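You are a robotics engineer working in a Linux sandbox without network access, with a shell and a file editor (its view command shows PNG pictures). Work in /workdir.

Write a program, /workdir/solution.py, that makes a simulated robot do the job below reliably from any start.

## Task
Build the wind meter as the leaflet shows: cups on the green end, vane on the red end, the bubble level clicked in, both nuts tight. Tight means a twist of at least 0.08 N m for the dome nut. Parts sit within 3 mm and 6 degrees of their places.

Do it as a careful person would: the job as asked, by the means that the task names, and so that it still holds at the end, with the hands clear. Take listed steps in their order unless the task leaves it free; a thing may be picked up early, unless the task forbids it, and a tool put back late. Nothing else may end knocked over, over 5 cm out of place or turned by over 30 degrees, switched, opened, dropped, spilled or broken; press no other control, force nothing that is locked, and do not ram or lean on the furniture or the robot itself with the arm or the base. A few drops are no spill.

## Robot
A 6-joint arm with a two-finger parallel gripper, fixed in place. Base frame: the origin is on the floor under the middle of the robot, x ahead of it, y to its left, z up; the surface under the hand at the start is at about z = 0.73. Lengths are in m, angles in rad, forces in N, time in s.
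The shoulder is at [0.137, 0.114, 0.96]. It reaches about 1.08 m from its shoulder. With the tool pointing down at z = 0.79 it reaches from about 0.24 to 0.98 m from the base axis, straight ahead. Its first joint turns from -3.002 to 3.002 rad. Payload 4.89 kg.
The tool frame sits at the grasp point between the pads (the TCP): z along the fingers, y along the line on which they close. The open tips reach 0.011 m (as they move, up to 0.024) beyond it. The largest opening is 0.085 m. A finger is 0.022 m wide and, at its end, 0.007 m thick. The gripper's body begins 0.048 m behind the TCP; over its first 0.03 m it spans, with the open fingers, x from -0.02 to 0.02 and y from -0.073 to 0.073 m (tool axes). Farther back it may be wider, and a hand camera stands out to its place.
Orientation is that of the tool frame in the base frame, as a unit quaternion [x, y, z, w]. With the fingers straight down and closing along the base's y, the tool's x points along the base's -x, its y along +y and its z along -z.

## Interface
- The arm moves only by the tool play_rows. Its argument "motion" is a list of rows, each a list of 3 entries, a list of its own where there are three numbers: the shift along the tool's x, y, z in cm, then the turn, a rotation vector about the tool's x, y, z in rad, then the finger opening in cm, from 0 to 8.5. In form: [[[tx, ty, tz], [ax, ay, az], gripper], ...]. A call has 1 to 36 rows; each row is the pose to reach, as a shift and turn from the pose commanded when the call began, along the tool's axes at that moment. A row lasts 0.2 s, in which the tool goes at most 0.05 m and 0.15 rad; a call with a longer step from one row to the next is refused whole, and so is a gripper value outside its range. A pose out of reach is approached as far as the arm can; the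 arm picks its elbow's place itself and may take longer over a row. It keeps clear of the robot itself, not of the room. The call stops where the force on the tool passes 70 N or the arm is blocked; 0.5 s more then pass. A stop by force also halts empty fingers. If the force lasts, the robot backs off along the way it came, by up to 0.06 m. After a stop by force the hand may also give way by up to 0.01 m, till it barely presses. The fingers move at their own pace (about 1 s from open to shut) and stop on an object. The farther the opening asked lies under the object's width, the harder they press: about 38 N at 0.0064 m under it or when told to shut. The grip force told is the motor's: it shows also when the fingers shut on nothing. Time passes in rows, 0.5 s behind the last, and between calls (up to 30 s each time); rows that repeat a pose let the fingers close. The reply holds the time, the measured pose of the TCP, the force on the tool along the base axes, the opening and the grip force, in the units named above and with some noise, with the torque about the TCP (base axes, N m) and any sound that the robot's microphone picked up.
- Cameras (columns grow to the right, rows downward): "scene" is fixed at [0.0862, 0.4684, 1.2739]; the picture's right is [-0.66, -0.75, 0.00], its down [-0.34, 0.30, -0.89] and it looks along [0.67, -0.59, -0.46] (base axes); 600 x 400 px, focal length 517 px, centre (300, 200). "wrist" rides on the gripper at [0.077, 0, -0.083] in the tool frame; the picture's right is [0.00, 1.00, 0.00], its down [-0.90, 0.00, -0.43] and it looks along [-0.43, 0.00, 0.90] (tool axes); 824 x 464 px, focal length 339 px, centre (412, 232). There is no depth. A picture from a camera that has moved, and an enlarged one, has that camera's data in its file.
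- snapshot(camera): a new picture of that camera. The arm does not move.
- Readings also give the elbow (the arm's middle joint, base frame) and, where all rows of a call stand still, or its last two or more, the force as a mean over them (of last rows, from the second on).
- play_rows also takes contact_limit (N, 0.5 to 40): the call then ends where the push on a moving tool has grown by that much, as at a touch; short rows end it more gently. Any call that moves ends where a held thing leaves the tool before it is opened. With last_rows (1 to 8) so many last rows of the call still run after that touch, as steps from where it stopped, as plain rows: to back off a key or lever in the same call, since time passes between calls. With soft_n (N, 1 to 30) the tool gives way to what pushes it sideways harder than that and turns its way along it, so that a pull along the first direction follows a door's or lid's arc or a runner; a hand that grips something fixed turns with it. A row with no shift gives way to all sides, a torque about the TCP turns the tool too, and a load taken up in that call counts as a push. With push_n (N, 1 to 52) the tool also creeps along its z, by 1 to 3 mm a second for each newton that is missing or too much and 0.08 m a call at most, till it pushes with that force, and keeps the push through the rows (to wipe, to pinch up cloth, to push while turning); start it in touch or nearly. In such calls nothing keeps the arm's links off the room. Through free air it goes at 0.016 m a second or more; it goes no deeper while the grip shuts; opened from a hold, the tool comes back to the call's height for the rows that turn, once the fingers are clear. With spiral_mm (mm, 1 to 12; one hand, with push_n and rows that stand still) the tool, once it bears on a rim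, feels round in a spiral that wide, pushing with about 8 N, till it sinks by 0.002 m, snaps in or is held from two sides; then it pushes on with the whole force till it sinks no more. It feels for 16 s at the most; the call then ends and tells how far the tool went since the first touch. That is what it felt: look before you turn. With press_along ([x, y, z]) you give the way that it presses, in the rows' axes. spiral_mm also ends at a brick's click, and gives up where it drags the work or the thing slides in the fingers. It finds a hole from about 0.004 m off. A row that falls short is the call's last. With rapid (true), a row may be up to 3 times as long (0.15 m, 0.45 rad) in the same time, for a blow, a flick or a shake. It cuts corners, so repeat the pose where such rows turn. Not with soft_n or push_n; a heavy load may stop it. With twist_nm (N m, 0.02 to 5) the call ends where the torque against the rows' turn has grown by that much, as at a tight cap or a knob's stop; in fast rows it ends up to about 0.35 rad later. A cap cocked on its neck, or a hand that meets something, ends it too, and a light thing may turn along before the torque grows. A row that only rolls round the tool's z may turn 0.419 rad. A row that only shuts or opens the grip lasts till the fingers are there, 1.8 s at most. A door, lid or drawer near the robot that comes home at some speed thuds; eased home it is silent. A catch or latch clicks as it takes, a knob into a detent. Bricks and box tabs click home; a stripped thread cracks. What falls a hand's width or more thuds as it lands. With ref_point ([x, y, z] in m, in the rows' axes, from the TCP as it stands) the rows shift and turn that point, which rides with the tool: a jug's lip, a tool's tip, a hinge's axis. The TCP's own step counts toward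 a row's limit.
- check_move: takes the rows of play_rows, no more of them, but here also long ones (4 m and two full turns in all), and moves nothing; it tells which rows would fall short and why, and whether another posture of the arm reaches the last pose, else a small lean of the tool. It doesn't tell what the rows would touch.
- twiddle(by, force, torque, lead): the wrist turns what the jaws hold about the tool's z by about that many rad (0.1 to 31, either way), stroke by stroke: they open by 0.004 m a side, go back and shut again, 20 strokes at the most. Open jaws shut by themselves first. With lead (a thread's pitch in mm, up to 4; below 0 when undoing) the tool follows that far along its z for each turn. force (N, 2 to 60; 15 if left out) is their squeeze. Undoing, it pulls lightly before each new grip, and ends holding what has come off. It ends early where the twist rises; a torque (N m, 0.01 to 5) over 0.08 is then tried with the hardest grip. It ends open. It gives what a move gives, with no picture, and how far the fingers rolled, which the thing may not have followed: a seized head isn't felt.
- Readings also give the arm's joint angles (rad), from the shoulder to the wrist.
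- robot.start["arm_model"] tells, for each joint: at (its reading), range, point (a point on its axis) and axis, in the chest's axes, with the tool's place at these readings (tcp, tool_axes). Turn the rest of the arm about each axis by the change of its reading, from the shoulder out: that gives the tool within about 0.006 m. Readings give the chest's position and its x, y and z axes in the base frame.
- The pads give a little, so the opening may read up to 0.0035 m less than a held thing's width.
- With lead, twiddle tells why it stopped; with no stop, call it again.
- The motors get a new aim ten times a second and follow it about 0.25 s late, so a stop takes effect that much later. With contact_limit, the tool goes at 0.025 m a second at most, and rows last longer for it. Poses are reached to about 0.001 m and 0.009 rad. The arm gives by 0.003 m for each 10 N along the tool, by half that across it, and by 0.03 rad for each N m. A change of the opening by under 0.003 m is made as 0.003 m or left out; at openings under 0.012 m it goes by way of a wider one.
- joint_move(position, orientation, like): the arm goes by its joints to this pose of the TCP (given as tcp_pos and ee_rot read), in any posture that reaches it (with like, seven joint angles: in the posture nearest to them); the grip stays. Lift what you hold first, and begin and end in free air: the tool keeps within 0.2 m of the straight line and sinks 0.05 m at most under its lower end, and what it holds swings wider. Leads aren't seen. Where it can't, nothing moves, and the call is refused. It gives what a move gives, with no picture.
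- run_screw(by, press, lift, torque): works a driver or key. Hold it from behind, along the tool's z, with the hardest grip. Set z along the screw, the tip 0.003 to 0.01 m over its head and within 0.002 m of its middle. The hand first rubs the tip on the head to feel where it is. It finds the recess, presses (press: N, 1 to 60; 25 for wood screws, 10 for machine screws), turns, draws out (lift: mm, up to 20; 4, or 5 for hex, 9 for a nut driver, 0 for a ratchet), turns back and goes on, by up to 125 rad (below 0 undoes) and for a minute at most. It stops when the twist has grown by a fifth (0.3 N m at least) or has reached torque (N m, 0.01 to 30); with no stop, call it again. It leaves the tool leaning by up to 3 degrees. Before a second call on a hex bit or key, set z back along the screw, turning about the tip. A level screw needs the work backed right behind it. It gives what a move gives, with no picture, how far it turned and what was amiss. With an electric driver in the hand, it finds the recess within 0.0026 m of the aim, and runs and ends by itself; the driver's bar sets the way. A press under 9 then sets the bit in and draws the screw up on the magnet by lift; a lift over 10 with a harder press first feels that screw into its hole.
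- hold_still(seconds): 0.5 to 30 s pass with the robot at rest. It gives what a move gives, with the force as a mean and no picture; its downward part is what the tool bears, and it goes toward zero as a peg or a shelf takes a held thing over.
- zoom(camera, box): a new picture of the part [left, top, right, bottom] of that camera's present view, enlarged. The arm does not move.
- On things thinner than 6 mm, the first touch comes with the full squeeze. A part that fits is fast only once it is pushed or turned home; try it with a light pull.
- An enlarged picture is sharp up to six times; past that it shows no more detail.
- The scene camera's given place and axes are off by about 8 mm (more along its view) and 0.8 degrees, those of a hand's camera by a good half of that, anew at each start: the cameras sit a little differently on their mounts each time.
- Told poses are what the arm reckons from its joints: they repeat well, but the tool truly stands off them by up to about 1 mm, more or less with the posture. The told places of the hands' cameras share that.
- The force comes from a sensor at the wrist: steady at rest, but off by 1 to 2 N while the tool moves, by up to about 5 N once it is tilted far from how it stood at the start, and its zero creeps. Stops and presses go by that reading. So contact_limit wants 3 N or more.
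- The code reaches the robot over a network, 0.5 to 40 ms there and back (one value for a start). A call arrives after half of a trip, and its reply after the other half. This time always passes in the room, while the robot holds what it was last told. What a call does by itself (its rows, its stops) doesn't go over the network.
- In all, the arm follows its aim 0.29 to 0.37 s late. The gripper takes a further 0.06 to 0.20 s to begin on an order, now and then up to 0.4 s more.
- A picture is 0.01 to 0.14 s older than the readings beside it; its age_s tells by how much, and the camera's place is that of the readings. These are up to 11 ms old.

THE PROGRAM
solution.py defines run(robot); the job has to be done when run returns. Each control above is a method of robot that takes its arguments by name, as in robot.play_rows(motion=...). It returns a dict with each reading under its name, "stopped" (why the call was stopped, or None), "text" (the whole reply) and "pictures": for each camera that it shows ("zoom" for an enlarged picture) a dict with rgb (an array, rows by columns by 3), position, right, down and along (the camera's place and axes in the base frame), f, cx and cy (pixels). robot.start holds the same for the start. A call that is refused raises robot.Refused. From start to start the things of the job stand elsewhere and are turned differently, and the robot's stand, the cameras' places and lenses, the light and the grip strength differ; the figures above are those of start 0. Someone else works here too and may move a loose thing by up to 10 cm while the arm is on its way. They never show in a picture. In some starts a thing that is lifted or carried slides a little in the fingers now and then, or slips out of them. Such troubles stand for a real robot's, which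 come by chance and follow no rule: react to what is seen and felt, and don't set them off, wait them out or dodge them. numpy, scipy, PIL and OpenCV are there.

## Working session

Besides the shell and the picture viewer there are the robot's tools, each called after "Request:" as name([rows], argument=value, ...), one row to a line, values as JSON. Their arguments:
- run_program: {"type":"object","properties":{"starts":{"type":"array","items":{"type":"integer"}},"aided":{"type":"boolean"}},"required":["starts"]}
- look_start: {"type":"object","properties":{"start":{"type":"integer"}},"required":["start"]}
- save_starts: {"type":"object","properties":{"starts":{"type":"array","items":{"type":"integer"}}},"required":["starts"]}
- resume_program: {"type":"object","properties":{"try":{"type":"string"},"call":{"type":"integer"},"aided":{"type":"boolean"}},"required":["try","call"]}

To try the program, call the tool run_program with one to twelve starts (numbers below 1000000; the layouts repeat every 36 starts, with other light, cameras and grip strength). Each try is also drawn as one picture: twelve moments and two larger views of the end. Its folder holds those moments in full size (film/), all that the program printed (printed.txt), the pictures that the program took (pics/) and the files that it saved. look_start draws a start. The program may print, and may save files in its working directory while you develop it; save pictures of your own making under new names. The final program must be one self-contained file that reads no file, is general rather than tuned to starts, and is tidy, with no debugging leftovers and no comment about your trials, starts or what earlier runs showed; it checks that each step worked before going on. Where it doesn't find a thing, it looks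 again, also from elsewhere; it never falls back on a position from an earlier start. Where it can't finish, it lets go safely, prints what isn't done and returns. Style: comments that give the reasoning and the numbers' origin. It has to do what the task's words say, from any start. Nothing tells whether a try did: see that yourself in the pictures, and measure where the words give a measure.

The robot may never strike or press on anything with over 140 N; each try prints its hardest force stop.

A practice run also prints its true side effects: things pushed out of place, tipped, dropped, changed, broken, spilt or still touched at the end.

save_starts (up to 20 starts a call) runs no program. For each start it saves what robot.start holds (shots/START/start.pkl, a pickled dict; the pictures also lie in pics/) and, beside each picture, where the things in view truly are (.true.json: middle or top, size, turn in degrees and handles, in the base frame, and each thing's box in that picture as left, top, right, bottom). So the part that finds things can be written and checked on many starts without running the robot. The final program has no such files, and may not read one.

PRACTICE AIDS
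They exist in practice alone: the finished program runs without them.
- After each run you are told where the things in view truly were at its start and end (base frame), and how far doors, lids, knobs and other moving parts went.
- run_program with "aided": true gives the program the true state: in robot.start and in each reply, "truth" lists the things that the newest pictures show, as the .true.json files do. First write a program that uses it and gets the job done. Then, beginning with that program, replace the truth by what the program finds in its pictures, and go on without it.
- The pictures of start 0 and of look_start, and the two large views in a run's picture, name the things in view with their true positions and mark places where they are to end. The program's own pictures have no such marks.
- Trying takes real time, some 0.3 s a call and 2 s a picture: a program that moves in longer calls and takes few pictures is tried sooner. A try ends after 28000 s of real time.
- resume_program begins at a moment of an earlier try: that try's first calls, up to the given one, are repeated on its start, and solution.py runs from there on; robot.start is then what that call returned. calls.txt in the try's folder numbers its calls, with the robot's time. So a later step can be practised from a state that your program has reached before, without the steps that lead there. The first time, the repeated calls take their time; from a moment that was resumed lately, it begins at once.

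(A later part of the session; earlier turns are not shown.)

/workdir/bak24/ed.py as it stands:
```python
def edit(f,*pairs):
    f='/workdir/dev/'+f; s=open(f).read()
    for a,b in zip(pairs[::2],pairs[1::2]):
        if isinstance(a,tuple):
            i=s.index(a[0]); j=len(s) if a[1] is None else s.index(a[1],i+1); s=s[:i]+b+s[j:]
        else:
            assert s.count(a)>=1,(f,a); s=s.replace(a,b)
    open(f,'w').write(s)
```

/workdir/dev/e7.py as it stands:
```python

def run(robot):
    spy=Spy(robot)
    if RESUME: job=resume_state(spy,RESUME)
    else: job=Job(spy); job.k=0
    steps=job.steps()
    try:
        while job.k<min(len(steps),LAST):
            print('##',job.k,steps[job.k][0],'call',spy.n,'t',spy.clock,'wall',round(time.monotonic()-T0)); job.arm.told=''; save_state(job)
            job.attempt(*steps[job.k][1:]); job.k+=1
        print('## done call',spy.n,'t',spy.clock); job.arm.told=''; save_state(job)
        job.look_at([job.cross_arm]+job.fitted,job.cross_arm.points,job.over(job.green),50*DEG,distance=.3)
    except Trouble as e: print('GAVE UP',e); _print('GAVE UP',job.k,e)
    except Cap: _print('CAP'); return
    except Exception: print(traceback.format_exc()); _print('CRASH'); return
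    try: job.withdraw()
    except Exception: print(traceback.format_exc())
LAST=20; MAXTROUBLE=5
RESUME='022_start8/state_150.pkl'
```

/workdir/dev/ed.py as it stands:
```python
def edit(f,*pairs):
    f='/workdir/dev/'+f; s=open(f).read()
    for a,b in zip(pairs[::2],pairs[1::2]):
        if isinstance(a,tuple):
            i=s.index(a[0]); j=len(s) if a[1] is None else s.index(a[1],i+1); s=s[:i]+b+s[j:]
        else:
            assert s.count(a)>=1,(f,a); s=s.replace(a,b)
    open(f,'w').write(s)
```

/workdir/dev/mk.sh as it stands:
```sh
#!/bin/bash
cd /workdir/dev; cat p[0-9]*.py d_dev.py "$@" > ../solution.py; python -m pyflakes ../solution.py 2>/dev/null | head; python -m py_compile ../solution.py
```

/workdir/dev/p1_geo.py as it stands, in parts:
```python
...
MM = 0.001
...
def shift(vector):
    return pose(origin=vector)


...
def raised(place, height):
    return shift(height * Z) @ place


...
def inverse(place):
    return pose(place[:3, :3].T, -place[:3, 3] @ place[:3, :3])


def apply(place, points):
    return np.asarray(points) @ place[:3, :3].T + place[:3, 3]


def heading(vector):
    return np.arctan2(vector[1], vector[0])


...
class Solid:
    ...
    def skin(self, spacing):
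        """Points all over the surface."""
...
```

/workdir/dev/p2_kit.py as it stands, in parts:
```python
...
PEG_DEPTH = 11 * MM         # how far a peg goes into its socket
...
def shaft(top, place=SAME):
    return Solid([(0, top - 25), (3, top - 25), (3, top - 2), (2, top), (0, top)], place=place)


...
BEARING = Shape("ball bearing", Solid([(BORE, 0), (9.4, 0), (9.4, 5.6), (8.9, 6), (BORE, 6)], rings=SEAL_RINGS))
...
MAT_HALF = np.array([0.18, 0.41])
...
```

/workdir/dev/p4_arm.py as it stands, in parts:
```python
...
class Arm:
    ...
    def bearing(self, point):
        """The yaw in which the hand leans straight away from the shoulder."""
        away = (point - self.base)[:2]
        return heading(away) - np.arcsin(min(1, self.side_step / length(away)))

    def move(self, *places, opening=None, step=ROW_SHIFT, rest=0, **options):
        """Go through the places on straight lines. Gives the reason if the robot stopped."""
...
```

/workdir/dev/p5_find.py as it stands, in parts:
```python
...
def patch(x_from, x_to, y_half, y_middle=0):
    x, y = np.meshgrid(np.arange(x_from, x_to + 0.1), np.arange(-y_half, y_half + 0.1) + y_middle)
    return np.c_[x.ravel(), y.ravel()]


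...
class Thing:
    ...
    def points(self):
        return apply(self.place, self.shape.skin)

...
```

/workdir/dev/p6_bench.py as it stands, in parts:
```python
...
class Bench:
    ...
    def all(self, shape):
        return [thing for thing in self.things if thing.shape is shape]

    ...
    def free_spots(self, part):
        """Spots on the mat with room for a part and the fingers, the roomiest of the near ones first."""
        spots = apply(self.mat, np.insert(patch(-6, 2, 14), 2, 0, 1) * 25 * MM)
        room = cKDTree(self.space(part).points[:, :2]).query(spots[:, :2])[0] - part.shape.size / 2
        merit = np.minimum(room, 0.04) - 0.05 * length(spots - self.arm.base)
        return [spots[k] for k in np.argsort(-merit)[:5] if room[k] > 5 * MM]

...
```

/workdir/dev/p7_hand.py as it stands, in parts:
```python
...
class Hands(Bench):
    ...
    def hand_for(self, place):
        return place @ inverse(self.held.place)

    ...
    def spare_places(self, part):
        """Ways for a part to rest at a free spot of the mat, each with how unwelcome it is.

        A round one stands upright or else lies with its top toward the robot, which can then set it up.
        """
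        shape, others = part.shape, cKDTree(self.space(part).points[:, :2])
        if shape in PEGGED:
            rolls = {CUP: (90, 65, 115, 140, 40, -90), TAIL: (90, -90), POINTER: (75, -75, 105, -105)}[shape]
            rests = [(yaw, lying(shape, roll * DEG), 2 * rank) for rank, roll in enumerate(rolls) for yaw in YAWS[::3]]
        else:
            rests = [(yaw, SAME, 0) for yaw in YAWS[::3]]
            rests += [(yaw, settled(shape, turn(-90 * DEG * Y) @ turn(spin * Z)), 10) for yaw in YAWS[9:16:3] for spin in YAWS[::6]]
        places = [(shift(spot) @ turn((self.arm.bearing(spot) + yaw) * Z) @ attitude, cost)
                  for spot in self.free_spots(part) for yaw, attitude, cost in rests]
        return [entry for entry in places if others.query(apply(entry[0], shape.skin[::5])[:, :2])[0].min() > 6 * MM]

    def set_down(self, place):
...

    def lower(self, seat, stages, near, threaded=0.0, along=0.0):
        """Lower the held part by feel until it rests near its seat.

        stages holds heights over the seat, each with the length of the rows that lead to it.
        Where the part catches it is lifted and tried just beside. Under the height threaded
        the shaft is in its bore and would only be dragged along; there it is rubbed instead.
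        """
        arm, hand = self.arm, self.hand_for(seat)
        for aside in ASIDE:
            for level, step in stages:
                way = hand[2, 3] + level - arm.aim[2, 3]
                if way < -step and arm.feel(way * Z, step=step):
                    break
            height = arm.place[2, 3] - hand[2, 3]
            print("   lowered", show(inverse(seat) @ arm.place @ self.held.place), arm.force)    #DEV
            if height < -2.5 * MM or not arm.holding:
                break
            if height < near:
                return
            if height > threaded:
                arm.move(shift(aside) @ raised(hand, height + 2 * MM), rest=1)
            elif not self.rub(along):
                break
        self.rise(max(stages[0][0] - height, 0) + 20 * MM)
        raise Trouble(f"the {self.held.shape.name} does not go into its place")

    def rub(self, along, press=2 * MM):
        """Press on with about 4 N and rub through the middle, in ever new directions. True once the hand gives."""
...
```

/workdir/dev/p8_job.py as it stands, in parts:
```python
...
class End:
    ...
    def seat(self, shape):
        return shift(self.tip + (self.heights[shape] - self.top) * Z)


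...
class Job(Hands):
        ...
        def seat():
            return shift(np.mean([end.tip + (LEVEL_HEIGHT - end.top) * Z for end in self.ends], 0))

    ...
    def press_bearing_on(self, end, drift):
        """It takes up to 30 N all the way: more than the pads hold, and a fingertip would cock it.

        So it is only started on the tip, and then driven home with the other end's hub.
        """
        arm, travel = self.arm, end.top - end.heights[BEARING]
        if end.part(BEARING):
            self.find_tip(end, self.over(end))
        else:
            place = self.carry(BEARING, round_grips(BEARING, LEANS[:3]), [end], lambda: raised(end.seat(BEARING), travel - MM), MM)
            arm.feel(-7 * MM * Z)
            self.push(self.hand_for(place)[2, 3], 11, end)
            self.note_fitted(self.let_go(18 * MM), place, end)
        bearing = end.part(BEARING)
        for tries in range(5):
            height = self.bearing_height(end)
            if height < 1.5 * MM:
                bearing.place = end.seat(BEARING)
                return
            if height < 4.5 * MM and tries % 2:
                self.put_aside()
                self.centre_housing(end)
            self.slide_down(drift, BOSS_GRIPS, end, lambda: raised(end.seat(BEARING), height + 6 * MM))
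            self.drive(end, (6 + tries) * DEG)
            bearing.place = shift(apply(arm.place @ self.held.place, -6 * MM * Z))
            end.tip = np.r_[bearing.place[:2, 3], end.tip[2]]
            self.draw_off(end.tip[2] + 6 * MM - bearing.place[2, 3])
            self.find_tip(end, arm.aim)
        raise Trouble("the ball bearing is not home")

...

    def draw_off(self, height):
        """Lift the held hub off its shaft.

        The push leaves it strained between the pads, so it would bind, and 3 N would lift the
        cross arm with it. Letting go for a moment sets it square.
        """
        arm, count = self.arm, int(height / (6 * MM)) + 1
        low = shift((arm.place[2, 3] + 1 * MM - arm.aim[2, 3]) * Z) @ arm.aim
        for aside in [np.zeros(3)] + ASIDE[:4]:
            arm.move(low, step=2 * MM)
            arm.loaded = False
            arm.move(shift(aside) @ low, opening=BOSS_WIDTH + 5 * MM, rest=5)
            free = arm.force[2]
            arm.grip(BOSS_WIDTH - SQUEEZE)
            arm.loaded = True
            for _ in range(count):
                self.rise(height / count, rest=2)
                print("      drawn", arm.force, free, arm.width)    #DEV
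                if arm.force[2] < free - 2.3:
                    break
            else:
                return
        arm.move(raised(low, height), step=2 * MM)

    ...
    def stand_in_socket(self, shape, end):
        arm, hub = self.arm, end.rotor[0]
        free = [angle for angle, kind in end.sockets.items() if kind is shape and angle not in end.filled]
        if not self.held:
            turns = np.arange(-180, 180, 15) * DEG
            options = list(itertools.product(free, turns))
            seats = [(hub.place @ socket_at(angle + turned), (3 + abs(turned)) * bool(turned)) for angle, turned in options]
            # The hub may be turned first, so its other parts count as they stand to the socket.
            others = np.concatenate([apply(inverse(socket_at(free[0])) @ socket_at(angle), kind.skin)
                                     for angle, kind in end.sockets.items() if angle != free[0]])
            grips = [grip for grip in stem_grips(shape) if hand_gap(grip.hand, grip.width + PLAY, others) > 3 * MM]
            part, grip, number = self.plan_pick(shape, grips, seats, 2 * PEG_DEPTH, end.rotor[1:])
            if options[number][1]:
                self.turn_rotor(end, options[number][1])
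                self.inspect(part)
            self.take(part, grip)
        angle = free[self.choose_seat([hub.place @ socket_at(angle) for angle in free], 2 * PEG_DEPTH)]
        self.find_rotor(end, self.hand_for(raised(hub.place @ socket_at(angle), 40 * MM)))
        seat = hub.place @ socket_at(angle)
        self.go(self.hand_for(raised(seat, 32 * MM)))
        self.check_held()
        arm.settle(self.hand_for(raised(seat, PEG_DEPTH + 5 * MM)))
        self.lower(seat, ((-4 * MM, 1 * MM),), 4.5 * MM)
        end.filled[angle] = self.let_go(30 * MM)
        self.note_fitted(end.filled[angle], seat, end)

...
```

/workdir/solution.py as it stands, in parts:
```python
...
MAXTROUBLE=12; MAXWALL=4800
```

View /workdir/pics/m.png

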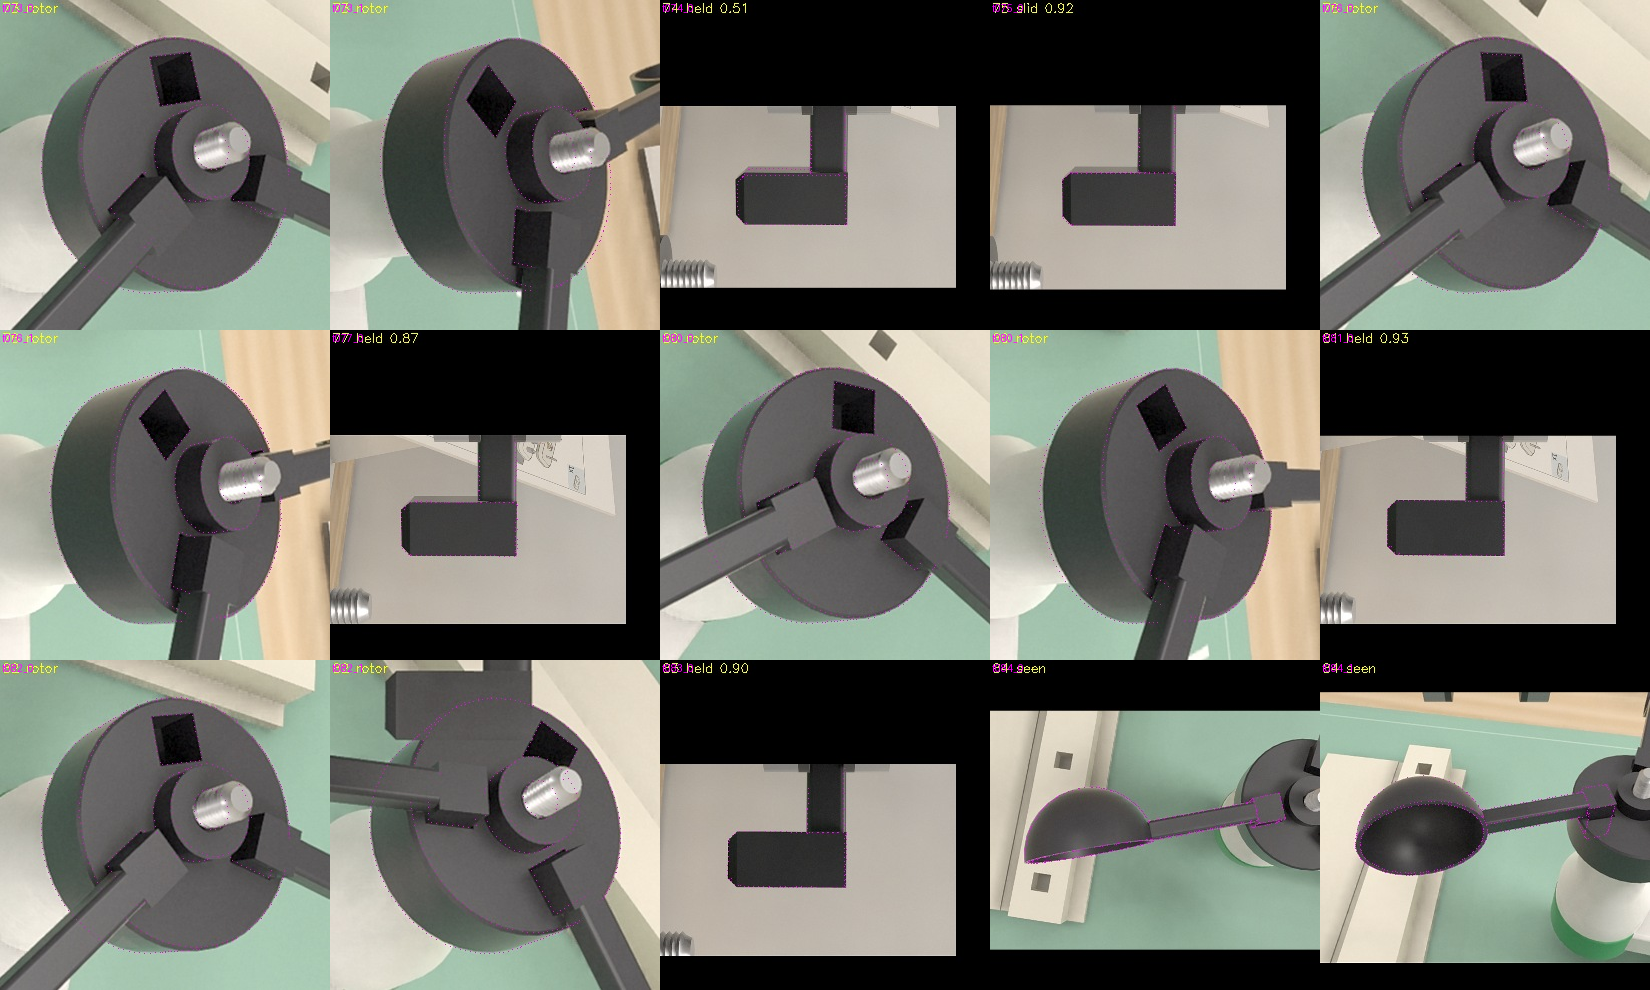

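```bash
cd /workdir/dev && cp -r /workdir/dev /workdir/bak28 && grep -n "def patch" -A5 p*.py && python - <<'E'
from ed import edit
edit('p7_hand.py',
'''        return [entry for entry in places if others.query(apply(entry[0], shape.skin[::5])[:, :2])[0].min() > 6 * MM]
''','''        outlines = [apply(place, shape.skin[::5]) for place, _ in places]
        return [entry for entry, points in zip(places, outlines) if others.query(points[:, :2])[0].min() > 6 * MM
                and (np.abs(apply(inverse(self.mat), points)[:, :2]) < MAT_HALF - 15 * MM).all()]
''',
'''        Where the part catches it is lifted and tried just beside. Under the height threaded
        the shaft is in its bore and would only be dragged along; there it is rubbed instead.
        """
        arm, hand = self.arm, self.hand_for(seat)
''','''        Where the part catches it is lifted and tried just beside. Under the height entered it
        would only drag its shaft or hub along, so there it is rubbed in first.
        """
        arm, hand, rubs = self.arm, self.hand_for(seat), 0
''',
'near, threaded=0.0, along=0.0):','near, entered, along):',
'''            if height < -2.5 * MM or not arm.holding:
''','''            if height < -2.5 * MM or not arm.holding or rubs > 3:
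''',
'''            if height > threaded:
                arm.move(shift(aside) @ raised(hand, height + 2 * MM), rest=1)
            elif not self.rub(along):
                break
''','''            if height > entered or not self.rub(along):
                rubs += height <= entered
                arm.move(shift(aside) @ raised(hand, height + 2 * MM), rest=1)
''')
edit('p6_bench.py','patch(-6, 2, 14)','patch(-5, 2, 14)')
edit('p8_job.py',
'''        self.lower(seat, ((-4 * MM, 1 * MM),), 4.5 * MM)
''','''        # Once the peg's 1.2 mm chamfer is in, the hub turns with it until the two squares agree.
        self.lower(seat, ((-4 * MM, 1 * MM),), 4.5 * MM, PEG_DEPTH - 0.5 * MM, heading(seat[:3, 1]))
''',
'''            bearing.place = shift(apply(arm.place @ self.held.place, -6 * MM * Z))
            end.tip = np.r_[bearing.place[:2, 3], end.tip[2]]
            self.draw_off(end.tip[2] + 6 * MM - bearing.place[2, 3])
''','''            # The cross arm may still be bent down under the hub, and then springs back.
            x, y, z = apply(arm.place @ self.held.place, -6 * MM * Z)
            bearing.place, end.tip = shift([x, y, max(z, end.seat(BEARING)[2, 3])]), np.array([x, y, end.tip[2]])
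            self.draw_off(arm.place[2, 3] + bearing.place[2, 3] - z + 1 * MM, end.tip[2] + 6 * MM - bearing.place[2, 3])
''',
'''    def draw_off(self, height):
        """Lift the held hub off its shaft.
''','''    def draw_off(self, level, height):
        """From a level at which the hand is free, lift the held hub by a height, off its shaft.
''',
'''        low = shift((arm.place[2, 3] + 1 * MM - arm.aim[2, 3]) * Z) @ arm.aim
''','''        low = raised(arm.aim, level - arm.aim[2, 3])
''')
E
sed -n '/def lower/,$p' p7_hand.py; cat p5_find.py
```

```text
p5_find.py:23:def patch(x_from, x_to, y_half, y_middle=0):
p5_find.py-24-    x, y = np.meshgrid(np.arange(x_from, x_to + 0.1), np.arange(-y_half, y_half + 0.1) + y_middle)
p5_find.py-25-    return np.c_[x.ravel(), y.ravel()]
p5_find.py-26-
p5_find.py-27-
p5_find.py-28-def ring(inner, outer, x=0, y=0):
    def lower(self, seat, stages, near, entered, along):
        """Lower the held part by feel until it rests near its seat.

        stages holds heights over the seat, each with the length of the rows that lead to it.
        Where the part catches it is lifted and tried just beside. Under the height entered it
        would only drag its shaft or hub along, so there it is rubbed in first.
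        """
        arm, hand, rubs = self.arm, self.hand_for(seat), 0
        for aside in ASIDE:
            for level, step in stages:
                way = hand[2, 3] + level - arm.aim[2, 3]
                if way < -step and arm.feel(way * Z, step=step):
                    break
            height = arm.place[2, 3] - hand[2, 3]
            print("   lowered", show(inverse(seat) @ arm.place @ self.held.place), arm.force)    #DEV
            if height < -2.5 * MM or not arm.holding or rubs > 3:
                break
            if height < near:
                return
            if height > entered or not self.rub(along):
                rubs += height <= entered
                arm.move(shift(aside) @ raised(hand, height + 2 * MM), rest=1)
        self.rise(max(stages[0][0] - height, 0) + 20 * MM)
        raise Trouble(f"the {self.held.shape.name} does not go into its place")

    def rub(self, along, press=2 * MM):
        """Press on with about 4 N and rub through the middle, in ever new directions. True once the hand gives."""
        arm = self.arm
        start, height = arm.aim, arm.place[2, 3]
        pressed = raised(start, -press)
        for way in (level_way(along + angle * DEG) for angle in (0, 90, 45, 135, 0, 90)):
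            arm.move(pressed, shift(1.5 * MM * way) @ pressed, shift(-1.5 * MM * way) @ pressed, pressed, step=1 * MM, rest=1)
            print("      rub %.1f" % ((arm.place[2, 3] - height) / MM), arm.force)    #DEV
            if (height - arm.place[2, 3]) / press > 0.65:
                return True
        arm.move(start)
        return False
# ----------------------------------------------------------------------------------------
# Finding things: colours propose places, edges confirm them
# ----------------------------------------------------------------------------------------

# Pictures are scaled until the mat reads MAT_COLOUR, which takes out light and colour cast.
# A colour is then the logarithm of red/green, blue/green and green, each with its spread.
MAT_COLOUR = np.array([100, 145, 115])
COLOURS = {
    "white": ((-0.07, -0.11, 5.35), (0.12, 0.12, 0.28)),
    "cream": ((-0.05, -0.17, 5.3), (0.12, 0.09, 0.35)),
    "pale": ((-0.06, -0.13, 5.0), (0.14, 0.14, 0.7)),
    "neutral": ((-0.06, -0.1, 4.8), (0.16, 0.16, 2.0)),
    "grey": ((-0.10, -0.05, 5.03), (0.1, 0.1, 0.22)),
    "slate": ((-0.09, -0.04, 4.4), (0.12, 0.12, 0.4)),
    "black": ((-0.07, -0.05, 3.9), (0.25, 0.25, 0.55)),
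    "green": ((-0.62, -0.47, 4.97), (0.45, 0.19, 0.5)),
    "red": ((0.65, -0.12, 4.5), (0.45, 0.2, 0.6)),
    "gold": ((0.12, -1.0, 4.6), (0.22, 0.4, 0.6)),
    "lime": ((-0.14, -0.75, 5.38), (0.15, 0.4, 0.3)),
}


def patch(x_from, x_to, y_half, y_middle=0):
    x, y = np.meshgrid(np.arange(x_from, x_to + 0.1), np.arange(-y_half, y_half + 0.1) + y_middle)
    return np.c_[x.ravel(), y.ravel()]


def ring(inner, outer, x=0, y=0):
    points = patch(-outer, outer, outer)
    return points[(length(points) >= inner) & (length(points) <= outer)] + (x, y)


def border(x_from, x_to, y_half):
    """A band 3 to 9 mm outside a rectangle."""
    points = patch(x_from - 9, x_to + 9, y_half + 9)
    return points[(points[:, 0] < x_from - 3) | (points[:, 0] > x_to + 3) | (np.abs(points[:, 1]) > y_half + 3)]


def disc_marks(colour, height, radius, inner=4):
    return [(1, colour, height, ring(inner, radius - 1)), (-0.6, colour, height, ring(radius + 3, radius + 8))]


def rack_marks(depth, half):
    return [(0.5, "cream", 23, patch(-11, 11, half - 2)), (0.5, "cream", 5, patch(20, depth - 2, half - 2)),
            (-1, "cream", 5, border(-21, depth, half))]


def cup_marks(bowl, height):
    """A cup from above, with its bowl covering the given spots."""
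    inside = np.r_[bowl, patch(-59, -18, 2)]
    around = patch(-70, 30, 32)
    gap = cKDTree(inside).query(around)[0]
    return [(0.5, "black", height, bowl), (0.5, "black", height, patch(-59, -22, 2)),
            (-0.8, "black", height, around[(gap > 5) & (gap < 10)])]


DISC = ring(0, 18)
# How each thing looks from above: (weight, colour, height over the mat, spots), in mm.
MARKS = {
    CROSS_ARM: [(0.5, "white", 50, patch(-92, 92, 11)), (-0.4, "white", 50, np.r_[patch(-92, 92, 3, 22), patch(-92, 92, 3, -22)]),
                (0.3, "slate", 13, ring(30, 47)), (0.1, "green", 50, ring(5, 17, -115)),
                (0.1, "red", 50, ring(5, 17, 115)), (0.1, "red", 50, patch(48, 75, 1))],
    CUP_RACK: rack_marks(70, 78),
    VANE_RACK: rack_marks(78, 55),
    LEAFLET: [(1, "white", -5, patch(1, 9, 205)), (-1, "white", -5, patch(-12, -4, 205)),
              (-0.3, "white", -5, np.r_[patch(0, 8, 8, 226), patch(0, 8, 8, -226)])],
    LEVEL: disc_marks("lime", 12, 10),
    SPEED_SENSOR: disc_marks("green", 8, 13),
    DIRECTION_SENSOR: disc_marks("red", 8, 13),
    TALL_HOUSING: [(1, "white", 50, ring(5, 13)), (-0.4, "white", 50, ring(22, 26)), (-0.3, "white", 47, ring(0, 2))],
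    SHORT_HOUSING: [(1, "white", 28, ring(5, 13)), (-0.4, "white", 28, ring(22, 26)), (-0.3, "white", 25, ring(0, 2))],
    BEARING: [(0.5, "neutral", 17, ring(0, 9)), (0.5, "pale", 4, ring(8, 13)), (-0.8, "neutral", 4, ring(19, 24))],
    CUP_HUB: disc_marks("black", 16, 21),
    VANE_HUB: disc_marks("grey", 16, 21),
    NUT: disc_marks("gold", 9, 12, inner=0),
    CUP: cup_marks(DISC, 13),
    POINTER: [(0.5, "red", 28, patch(-3, 24, 2)), (0.5, "gold", 28, patch(28, 50, 4))],
    TAIL: [(0.5, "red", 28, patch(-3, 36, 2)), (0.5, "red", 34, patch(40, 96, 1)),
           (-0.5, "red", 28, np.r_[patch(-3, 30, 2, 11), patch(-3, 30, 2, -11), patch(-16, -10, 6)])],
}
CUP_MARKS = [MARKS[CUP], cup_marks(DISC[DISC[:, 1] < 2], 22), cup_marks(DISC[DISC[:, 1] > -2], 16)]


def greenish(rgb):
    red, green, blue = np.moveaxis(cv2.GaussianBlur(rgb, (0, 0), 1) + 4.0, -1, 0)
    return (green > 1.08 * red) & (green > 1.04 * blue) & (green > 45)


def find_mat(views):
    """The mat's place, with x pointing away from the robot, or None."""
    points = []
    for view in views:
        mask = cv2.morphologyEx(greenish(view.rgb).astype(np.uint8), cv2.MORPH_OPEN, np.ones((5, 5)))
        _, labels, sizes, _ = cv2.connectedComponentsWithStats(mask)
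        if len(sizes) > 1 and sizes[1:, 4].max() > 3000:
            largest = labels == 1 + sizes[1:, 4].argmax()
            points.append(view.on_plane(np.argwhere(largest)[::7, ::-1], MAT_TOP)[:, :2])
    if not points:
        return None
    middle, sides, angle = cv2.minAreaRect(np.concatenate(points).astype(np.float32))
    forward = level_way(angle * DEG + (np.pi / 2 if sides[0] > sides[1] else 0))
    return shift([*middle, MAT_TOP]) @ turn(heading(forward * np.sign(forward[:2] @ middle)) * Z)


class Plan:
    """Views laid onto level planes round a place, as maps of where each colour lies."""

    CELL = 2 * MM

    def __init__(self, views, place, half, mat_colour, covering=()):
        self.views, self.place, self.maps = views, place, {}
        x, y = np.meshgrid(*(np.arange(-h, h, self.CELL) for h in half))
        self.cells = np.stack([x, y, 0 * x], -1)
        self.features, self.free = [], []
        for view in views:
            logs = np.log(view.rgb * (MAT_COLOUR / mat_colour) + 10).astype(np.float32)
            self.features.append(np.stack([logs[..., 0] - logs[..., 1], logs[..., 2] - logs[..., 1],
                                           np.maximum(logs[..., 1], COLOURS["black"][0][2])], -1))
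            pixels = np.stack(np.meshgrid(*(np.linspace(5, n - 6, n // 8) for n in view.size)), -1)
            free = cv2.erode(view.shows(view.on_plane(pixels, MAT_TOP)).astype(np.float32), np.ones((3, 3)))
            covered = np.zeros(view.size[::-1], np.uint8)
            for thing in covering:
                for pixel in np.clip(view.project(thing.points), -99, 9999).astype(int):
                    cv2.circle(covered, pixel, 3, 1, -1)
            self.free.append(cv2.resize(free, view.size) * (1 - covered))

    def map(self, colour, height):
        if (colour, height) not in self.maps:
            points = apply(self.place, self.cells + height * MM * Z)
            middle, width = np.array(COLOURS[colour], np.float32)
            total, weights = np.zeros(points.shape[:2]), 1e-3
            for view, features, free in zip(self.views, self.features, self.free):
                pixels = view.project(points).astype(np.float32)
                likeness = 1 / (1 + length((features - middle) / width) ** 4)
                # Views from straight above count most: they hide least and smear least.
                weight = cv2.remap(free, pixels, None, cv2.INTER_LINEAR) * unit(view.eye - points)[..., 2] ** 6
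                total += weight * cv2.remap(cv2.blur(likeness, (3, 3)), pixels, None, cv2.INTER_LINEAR)
                weights += weight
            self.maps[colour, height] = (total / weights).astype(np.float32)
        return self.maps[colour, height]

    def search(self, marks, count, yaws=(0.0,), apart=20 * MM, before=None):
        """The places where the marks fit best, each with a score of up to about 1.

        Colours that an earlier plan shows as well count for little.
        """
        heat = np.zeros((len(yaws),) + self.cells.shape[:2], np.float32)
        for layer, yaw in zip(heat, yaws):
            for weight, colour, height, spots in marks:
                cells = np.round(spots @ turn(yaw * Z)[:2, :2].T * MM / self.CELL).astype(int)
                half = np.abs(cells).max(0)
                kernel = np.zeros(2 * half[::-1] + 1, np.float32)
                np.add.at(kernel, tuple((cells + half).T[::-1]), weight / len(cells))
                likeness = self.map(colour, height) - (0.75 * before.map(colour, height) if before else 0)
                layer += cv2.filter2D(likeness, -1, kernel, borderType=cv2.BORDER_CONSTANT)
        best, found = heat.max(0), []
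        for _ in range(count):
            cell = np.unravel_index(best.argmax(), best.shape)
            yaw = yaws[heat[:, cell[0], cell[1]].argmax()]
            found.append((best[cell], self.place @ shift(self.cells[cell]) @ turn(yaw * Z)))
            best[length(self.cells - self.cells[cell]) < apart] = -1
        return found


def locate(views, shape, place, reach, turns=0.0, rise=0.1):
    """Find an upright thing within reach and turns of a place, and within rise mm of its height."""
    grain = max(min(reach / 5, (shape.high - shape.low)[:2].max() / 16), 0.5 * MM)
    places = spread(place, (shift, X, reach, grain), (shift, Y, reach, grain),
                    (turn, Z, turns, min(2 * grain / shape.size, 6 * DEG)))
    place = places[rate_places(views, shape, places, grain).argmax()]
    return fit(views, shape, place, slack([3, 3, rise], [0.01, 0.01, 3 if turns else 0.01]), max(1.2 * MM, grain))


SURE = 0.45     # false finds hardly ever score more


class Thing:
    def __init__(self, shape, place, score=1.0):
        self.shape, self.place = shape, place
        self.score = score      # how sure it is that the thing is there

    @property
    def points(self):
        return apply(self.place, self.shape.skin)

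    @property
    def middle(self):
        return apply(self.place, self.shape.middle)

    def overlaps(self, other):
        """Whether a good part of it lies over or under another thing that is not its rack."""
        if self.shape in PEGGED and other.shape in (CUP_RACK, VANE_RACK):
            return False
        points = other.points
        gaps = cKDTree(points[points[:, 2] < MAT_TOP + 0.1, :2]).query(self.points[:, :2])[0]
        return np.mean(gaps < 3 * MM) > 0.6


def settled(shape, place):
    """A turned part, moved to rest on z = 0 with the middle of its bulk over the origin."""
    return shift([*-apply(place, BULK.get(shape, shape.middle))[:2], -apply(place, shape.skin)[:, 2].min()]) @ place


def lying(shape, roll, propped=0.0):
    """A part with a peg as it lies on both its ends. The peg's end may be propped on something higher."""
    place = turn(roll * X)
    for _ in range(3):
        heights = apply(place, shape.skin)[:, 2]
        peg_end, far_end = heights[shape.skin[:, 0] < 5 * MM].min(), heights[shape.skin[:, 0] > 30 * MM].min()
        place = turn((far_end + propped - peg_end) / BULK[shape][0] * Y) @ place
    return settled(shape, place)


def attitudes_of(shape, props=(0, -12, 11, 22)):
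    """The ways in which a part may come to rest. Racks and the foot prop it by up to 22 mm."""
    if shape in PEGGED:
        return [lying(shape, roll * DEG, propped * MM) for propped in props for roll in range(10, 360, 20)]
    return [settled(shape, turn(tilt * DEG * Y)) for tilt in (0, 90, 180, 30, 150)]


ALL_ROUND = np.arange(0, 360, 5) * DEG
STEM_HEIGHT = 26.5 * MM     # of a part that stands in its rack
ORIGIN_HEIGHT = {BEARING: 11 * MM, TAIL: STEM_HEIGHT, POINTER: STEM_HEIGHT, LEAFLET: TABLE_TOP - MAT_TOP}
CUP_ATTITUDES = attitudes_of(CUP, [0]) + [shift(STEM_HEIGHT * Z - BOWL)]


def best_of(rated):
    return max(rated, key=lambda entry: entry[1])


def likely_places(view, shape, attitudes, spot, reach, turns):
    """For each attitude the likeliest place within reach and turns of a level spot, the best first."""
    grain, sectors = min(reach / 4, shape.size / 14), int(turns / (25 * DEG)) + 1
    near = spread(SAME, (shift, X, reach, grain), (shift, Y, reach, grain), (turn, Z, turns / sectors, 1.7 * grain / shape.size))

    def best_at(yaw, attitude):
        places = spot @ turn(yaw * Z) @ near @ attitude
        rates = rate_places([view], shape, places, grain)
        return places[rates.argmax()], rates.max()

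    yaws = np.linspace(-turns, turns, 2 * sectors + 1)[1::2]
    rated = [best_of(best_at(yaw, attitude) for yaw in yaws) for attitude in attitudes]
    return [place for place, _ in sorted(rated, key=lambda entry: -entry[1])]


def locate_anyhow(views, shape, spot, turns):
    """Find a part that may lie in any way near a spot. The first view looks down on it."""
    turning = [12, 8, 4] if shape in PEGGED else [8, 8, 6 if shape in HUBS else 0.01]
    likely = likely_places(views[0], shape, attitudes_of(shape), spot, 14 * MM, turns)[:6]
    place, met = best_of(search(views, shape, place, slack(5, turning)) for place in likely)
    if shape is BEARING and place[2, 2] < 0:    # both its faces are alike
        place = place @ shift(6 * MM * Z) @ turn(np.pi * X)
    if shape not in PEGGED and place[2, 2] > np.cos(5 * DEG):
        place = shift(place[:3, 3]) @ turn(heading(place[:3, 0]) * Z)
    return place, met


def proposals(plan, shape, count, known):
    """Things of one shape that the plan may show where nothing known stands, each with a score."""
    is_round = shape.size < 0.08 and shape is not POINTER
    if shape is CUP:
        found = sorted((f for marks in CUP_MARKS for f in plan.search(marks, count + 3, ALL_ROUND)), key=lambda f: -f[0])
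        found = [f for k, f in enumerate(found) if all(length(f[1][:3, 3] - g[1][:3, 3]) > 15 * MM for g in found[:k])]
    elif shape is LEAFLET:
        found = plan.search(MARKS[shape], 1, np.arange(-8, 8.1) * DEG)
    else:
        found = plan.search(MARKS[shape], count + (10 if is_round else 2), (0.0,) if is_round else ALL_ROUND)
    turns = {CUP_HUB: 60 * DEG, VANE_HUB: np.pi}.get(shape, 0.0 if is_round else 4 * DEG)
    result = []
    for score, place in found:
        thing = Thing(shape, place @ (CUP_ATTITUDES[4] if shape is CUP else shift(ORIGIN_HEIGHT.get(shape, 0) * Z)))
        if score < max(0.15, 0.4 * found[0][0]) or any(thing.overlaps(other) for other in known):
            continue
        # The two views that look most nearly down on it each have their own say.
        views = sorted((v for v in plan.views if v.shows(thing.middle)), key=lambda v: unit(thing.middle - v.eye)[2])[:2]
        if shape is LEAFLET:
            fits = [(thing.place, 1.0)]
        elif shape is CUP:
            fits = [best_of(fit([view], CUP, likely, slack(3, [12, 6, 6]), 3 * MM)
                            for likely in likely_places(view, CUP, CUP_ATTITUDES, place, 6 * MM, 8 * DEG)[:3])
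                    for view in views[:1]]
        else:
            fits = [locate([view], shape, thing.place, 6 * MM, turns) for view in views]
        if fits:
            result.append(Thing(shape, fits[0][0], min(1, score + 0.2) * np.mean([met for _, met in fits])))
    return result


def take_stock(plan, shapes, known, refuted=()):
    """Find the listed things, as far as the plan shows them. The surest claims to a place win."""
    claims = [claim for shape in dict.fromkeys(shapes) for claim in proposals(plan, shape, shapes.count(shape), known)
              if not any(other.shape is shape and length(other.middle - claim.middle) < 8 * MM for other in refuted)]
    wanted, found = list(shapes), []
    for thing in sorted(claims, key=lambda claim: -claim.score):
        if thing.score > 0.28 and thing.shape in wanted and not any(thing.overlaps(o) or o.overlaps(thing) for o in found):
            wanted.remove(thing.shape)
            found.append(thing)
    take_stock.claims = claims    #DEV
    return found


def calibrate(sightings, noise):
    """The camera's correction that makes the lines of sight to fixed points meet.

    sightings holds, for each point, pairs of a view and where that view alone sees the point.
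    """
    def misses(values):
        correction = shift(values[:3]) @ turn(values[3:6])
        result = [values[:3] / (5 * MM, 5 * MM, 12 * MM), values[3:6] / 0.01]     # as far as a mount may be off
        for point, seen in zip(values[6:].reshape(-1, 3), sightings):
            result.append([(point[2] - seen[0][1][2]) / MM])
            result += [np.cross(unit(apply(inverse(view.camera), found)),
                                apply(inverse(view.told @ correction), point)) / noise for view, found in seen]
        return np.concatenate(result)

    guess = np.concatenate([np.zeros(6)] + [seen[0][1] for seen in sightings])
    values = least_squares(misses, guess, x_scale=MM).x
    values = least_squares(misses, values, x_scale=MM, loss="soft_l1", f_scale=2).x
    return shift(values[:3]) @ turn(values[3:6]), noise * np.sqrt(np.mean(misses(values)[6:] ** 2))
```

```bash
cd /workdir/dev && python - <<'E'
from ed import edit
edit('p7_hand.py',
' or not arm.holding or rubs > 3:',' or not arm.holding:',
'''            if height > entered or not self.rub(along):
                rubs += height <= entered
''','''            rubs += height < entered
            if not (height < entered and rubs < 5 and self.rub(along)):
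''')
edit('e7.py',"LAST=20; MAXTROUBLE=5","LAST=20; MAXTROUBLE=12; MAXWALL=4800","RESUME='022_start8/state_150.pkl'","RESUME=None")
E
cat > final.sh <<'E'
#!/bin/bash
# final build: all parts without the development lines
cd /workdir/dev; cat p[1-9]*.py | grep -v '#DEV' > ${1:-../solution.py}; python -m py_compile ${1:-../solution.py} && wc ${1:-../solution.py}
E
chmod +x final.sh; ./final.sh /tmp/final.py; grep -n "show(\|tile(\|dump_held\|re\.find\|claims" /tmp/final.py; head -60 /tmp/final.py; ./mk.sh e7.py; timeout 300 python t15.py 7 2>&1 | tail
```

```text
  2451  16469 128373 /tmp/final.py
540:        moves = np.tile(SAME, (len(steps), 1, 1))
1062:    """Find the listed things, as far as the plan shows them. The surest claims to a place win."""
1063:    claims = [claim for shape in dict.fromkeys(shapes) for claim in proposals(plan, shape, shapes.count(shape), known)
1066:    for thing in sorted(claims, key=lambda claim: -claim.score):
import copy
import itertools

import cv2
import numpy as np
from scipy.optimize import least_squares
from scipy.spatial import cKDTree
from scipy.spatial.transform import Rotation

MM = 0.001
DEG = np.pi / 180
X, Y, Z = np.eye(3)
SAME = np.eye(4)


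class Trouble(Exception):
    """A step did not work out; the text says how."""


# ----------------------------------------------------------------------------------------
# Poses (4 x 4 matrices)
# ----------------------------------------------------------------------------------------

def length(v):
    return np.linalg.norm(v, axis=-1)


def unit(v):
    return v / np.maximum(length(v), 1e-12)[..., None]


def wrap(angle, period=2 * np.pi):
    return (angle + period / 2) % period - period / 2


def pose(axes=np.eye(3), origin=(0, 0, 0)):
    result = np.eye(4)
    result[:3, :3], result[:3, 3] = axes, origin
    return result


def shift(vector):
    return pose(origin=vector)


def turn(vector):
    return pose(cv2.Rodrigues(np.asarray(vector, float))[0])


def raised(place, height):
    return shift(height * Z) @ place


def turn_vector(place):
    return Rotation.from_matrix(place[:3, :3]).as_rotvec()


def inverse(place):
    return pose(place[:3, :3].T, -place[:3, 3] @ place[:3, :3])

== 7 [93, 92, 45]
   lay nearer vane hub [ 948.63 -283.97  737.99   84.36   -0.     -0.  ] [673.34  -0.98 738.    77.28   0.     0.  ] [ 947.16 -282.92  764.8   144.36   10.    180.  ]
   turned -90.0 0.042 [0 0 0] None []
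   lay nearer wind cup [1013.04  168.36  747.39   85.72   12.62   45.28] [725.99 -12.87 742.78 167.28 -12.66  90.  ] [1005.74  194.23  760.1    78.71   24.95  150.51]
   turned -119.99999999999999 0.042 [0 0 0] None []
   turned 37.1763296513875 0.042 [0 0 0] None []
== calls 670 pics 160 t 872 cpu 43
```

Request:
run_program(starts=[7,16,4,1])

```text
start 7: the program ran to its end; ended at 722 s after 311 calls; force stops 0; side effects: none; picture: runs/029_start7/film.png
truly, at the start (base frame, m): cross arm on its foot middle [0.818, -0.075, 0.806], turned -90.0 degrees; speed sensor middle [0.653, -0.069, 0.742], turned -109.0 degrees; tall housing middle [0.907, -0.169, 0.763], turned 113.0 degrees; ball bearing middle [0.703, 0.105, 0.752], turned -90.0 degrees; cup hub middle [0.936, 0.038, 0.749], turned 107.0 degrees; wind cup middle [1.013, 0.206, 0.736], turned 99.0 degrees; wind cup middle [0.849, 0.192, 0.749], turned -66.0 degrees; wind cup middle [0.719, 0.163, 0.744], turned 1.0 degrees; direction sensor middle [0.958, -0.104, 0.742], turned -131.0 degrees; short housing middle [0.651, 0.009, 0.752], turned -2.0 degrees; ball bearing middle [0.703, -0.255, 0.752], turned -90.0 degrees; vane hub middle [0.948, -0.283, 0.749], turned 85.0 degrees; vane tail middle [0.805, -0.34, 0.783], turned -90.0 degrees; vane pointer middle [0.88, -0.317, 0.761], turned -90.0 degrees; dome nut middle [0.709, 0.319, 0.747], turned -23.0 degrees; dome nut middle [0.639, -0.33, 0.747], turned -171.0 degrees
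truly, at the end (base frame, m): cross arm on its foot middle [0.819, -0.075, 0.806], turned -90.0 degrees; speed sensor middle [0.653, -0.069, 0.742], turned -109.0 degrees; tall housing middle [0.907, -0.169, 0.763], turned 113.0 degrees; ball bearing middle [0.703, 0.105, 0.752], turned -90.0 degrees; cup hub middle [0.936, 0.038, 0.749], turned 107.0 degrees; wind cup middle [1.013, 0.206, 0.736], turned 99.0 degrees; wind cup middle [0.849, 0.192, 0.749], turned -66.0 degrees; wind cup middle [0.719, 0.163, 0.744], turned 1.0 degrees; direction sensor middle [0.958, -0.104, 0.742], turned -131.0 degrees; short housing middle [0.651, 0.009, 0.752], turned -2.0 degrees; ball bearing middle [0.703, -0.255, 0.752], turned -90.0 degrees; vane hub middle [0.948, -0.283, 0.749], turned 85.0 degrees; vane tail middle [0.806, -0.34, 0.783], turned -90.0 degrees; vane pointer middle [0.881, -0.317, 0.761], turned -90.0 degrees; dome nut middle [0.709, 0.319, 0.747], turned -23.0 degrees; dome nut middle [0.639, -0.33, 0.747], turned -172.0 degrees
GAVE UP 2 the bubble level is not in sight

start 16: the program ran to its end; ended at 1473 s after 664 calls; force stops 0; side effects: none; picture: runs/029_start16/film.png
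truly, at the start (base frame, m): cross arm on its foot middle [0.768, -0.075, 0.806], turned -90.0 degrees; speed sensor middle [0.683, 0.057, 0.742], turned -139.0 degrees; tall housing middle [0.9, -0.074, 0.763], turned 89.0 degrees; ball bearing middle [0.653, 0.105, 0.752], turned -90.0 degrees; cup hub middle [0.686, 0.296, 0.749], turned 32.0 degrees; wind cup middle [0.942, 0.214, 0.739], turned 54.0 degrees; wind cup middle [0.828, 0.209, 0.747], turned 124.0 degrees; wind cup middle [0.738, 0.176, 0.764], turned 90.0 degrees; direction sensor middle [0.924, -0.162, 0.742], turned -174.0 degrees; short housing middle [0.858, 0.038, 0.752], turned 90.0 degrees; ball bearing middle [0.653, -0.255, 0.752], turned -90.0 degrees; vane hub middle [0.603, -0.389, 0.749], turned 27.0 degrees; vane tail middle [0.756, -0.34, 0.783], turned -90.0 degrees; vane pointer middle [0.831, -0.317, 0.761], turned -90.0 degrees; dome nut middle [0.604, 0.297, 0.747], turned -77.0 degrees; dome nut middle [0.583, -0.258, 0.747], turned -132.0 degrees
truly, at the end (base frame, m): cross arm on its foot middle [0.766, -0.073, 0.806], turned -93.0 degrees; tall housing middle [0.772, 0.042, 0.815], turned 88.0 degrees; cup hub middle [0.771, 0.041, 0.854], turned 147.0 degrees; wind cup middle [0.819, 0.058, 0.86], turned 27.0 degrees; wind cup middle [0.762, -0.008, 0.86], turned -93.0 degrees; wind cup middle [0.733, 0.075, 0.86], turned 147.0 degrees; short housing middle [0.761, -0.188, 0.804], turned 88.0 degrees; vane hub middle [0.76, -0.188, 0.832], turned -94.0 degrees; vane tail middle [0.764, -0.124, 0.857], turned 86.0 degrees; vane pointer middle [0.758, -0.229, 0.834], turned -94.0 degrees; dome nut middle [0.772, 0.042, 0.875], turned -87.0 degrees; dome nut middle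 [0.761, -0.188, 0.853], turned -114.0 degrees; bubble level middle [0.766, -0.073, 0.796], turned -133.0 degrees; left bearing peg middle [0.653, 0.105, 0.745], turned -90.0 degrees; green kit board middle [0.748, -0.075, 0.734], turned -90.0 degrees; right bearing peg middle [0.653, -0.255, 0.745], turned -90.0 degrees

start 4: the program ran to its end; ended at 905 s after 464 calls; force stops 1, the hardest at 73 N; side effects: none; picture: runs/029_start4/film.png
truly, at the start (base frame, m): cross arm on its foot middle [0.768, 0.025, 0.806], turned -90.0 degrees; speed sensor middle [0.58, 0.377, 0.742], turned -127.0 degrees; tall housing middle [0.579, 0.118, 0.763], turned -153.0 degrees; ball bearing middle [0.653, 0.205, 0.752], turned -90.0 degrees; cup hub middle [0.891, 0.046, 0.749], turned 78.0 degrees; wind cup middle [0.9, 0.258, 0.744], turned -80.0 degrees; wind cup middle [0.848, 0.31, 0.748], turned 144.0 degrees; wind cup middle [0.613, 0.235, 0.744], turned 104.0 degrees; direction sensor middle [0.583, -0.025, 0.742], turned -161.0 degrees; short housing middle [0.719, -0.352, 0.752], turned 9.0 degrees; ball bearing middle [0.653, -0.155, 0.752], turned -90.0 degrees; vane hub middle [0.631, -0.278, 0.749], turned 88.0 degrees; vane tail middle [0.756, -0.24, 0.783], turned -90.0 degrees; vane pointer middle [0.831, -0.217, 0.761], turned -90.0 degrees; dome nut middle [0.637, 0.379, 0.747], turned -77.0 degrees; dome nut middle [0.589, -0.203, 0.747], turned 163.0 degrees
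truly, at the end (base frame, m): cross arm on its foot middle [0.766, 0.031, 0.806], turned -90.0 degrees; tall housing middle [0.765, 0.145, 0.815], turned -139.0 degrees; ball bearing middle [0.765, 0.145, 0.84], turned -88.0 degrees; cup hub middle [0.622, 0.046, 0.749], turned 66.0 degrees; wind cup middle [0.9, 0.259, 0.744], turned -80.0 degrees; wind cup middle [0.858, 0.313, 0.745], turned 138.0 degrees; wind cup middle [0.613, 0.235, 0.744], turned 104.0 degrees; short housing middle [0.767, -0.085, 0.804], turned 54.0 degrees; ball bearing middle [0.767, -0.084, 0.844], turned -87.0 degrees; vane hub middle [0.623, -0.054, 0.749], turned 161.0 degrees; vane tail middle [0.756, -0.239, 0.783], turned -90.0 degrees; vane pointer middle [0.83, -0.216, 0.761], turned -90.0 degrees; dome nut middle [0.637, 0.38, 0.747], turned -77.0 degrees; dome nut middle [0.589, -0.202, 0.747], turned 163.0 degrees; bubble level middle [0.766, 0.031, 0.796], turned -63.0 degrees; right bearing peg middle [0.653, -0.154, 0.745], turned -90.0 degrees
GAVE UP 8 the tip of a shaft is not where it was

start 1: the program ran to its end; ended at 1581 s after 729 calls; force stops 1, the hardest at 72 N; side effects: none; picture: runs/029_start1/film.png
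truly, at the start (base frame, m): cross arm on its foot middle [0.818, -0.025, 0.806], turned -90.0 degrees; speed sensor middle [0.648, -0.2, 0.742], turned 15.0 degrees; tall housing middle [0.669, 0.083, 0.763], turned -34.0 degrees; ball bearing middle [0.703, 0.155, 0.752], turned -90.0 degrees; cup hub middle [0.706, 0.269, 0.749], turned 113.0 degrees; wind cup middle [0.94, 0.293, 0.744], turned 158.0 degrees; wind cup middle [0.818, 0.26, 0.751], turned 157.0 degrees; wind cup middle [0.646, 0.194, 0.744], turned 56.0 degrees; direction sensor middle [0.917, 0.028, 0.742], turned -108.0 degrees; short housing middle [0.909, -0.363, 0.752], turned 66.0 degrees; ball bearing middle [0.703, -0.205, 0.752], turned -90.0 degrees; vane hub middle [0.641, -0.273, 0.749], turned -132.0 degrees; vane tail middle [0.806, -0.29, 0.783], turned -90.0 degrees; vane pointer middle [0.881, -0.267, 0.761], turned -90.0 degrees; dome nut middle [0.677, 0.334, 0.747], turned 109.0 degrees; dome nut middle [0.729, -0.292, 0.747], turned -156.0 degrees
truly, at the end (base frame, m): cross arm on its foot middle [0.815, -0.03, 0.806], turned -91.0 degrees; tall housing middle [0.816, 0.085, 0.815], turned -24.0 degrees; cup hub middle [0.816, 0.085, 0.854], turned -90.0 degrees; wind cup middle [0.863, 0.104, 0.86], turned 30.0 degrees; wind cup middle [0.777, 0.116, 0.86], turned 150.0 degrees; wind cup middle [0.809, 0.035, 0.86], turned -90.0 degrees; short housing middle [0.813, -0.145, 0.804], turned 80.0 degrees; vane hub middle [0.813, -0.145, 0.832], turned -91.0 degrees; vane tail middle [0.814, -0.08, 0.856], turned 89.0 degrees; vane pointer middle [0.812, -0.185, 0.835], turned -91.0 degrees; dome nut middle [0.816, 0.085, 0.875], turned 98.0 degrees; dome nut middle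 [0.813, -0.145, 0.853], turned -136.0 degrees; bubble level middle [0.815, -0.03, 0.796], turned -150.0 degrees; left bearing peg middle [0.703, 0.156, 0.745], turned -90.0 degrees; right bearing peg middle [0.703, -0.205, 0.745], turned -90.0 degrees; green kit board middle [0.798, -0.024, 0.734], turned -90.0 degrees
```

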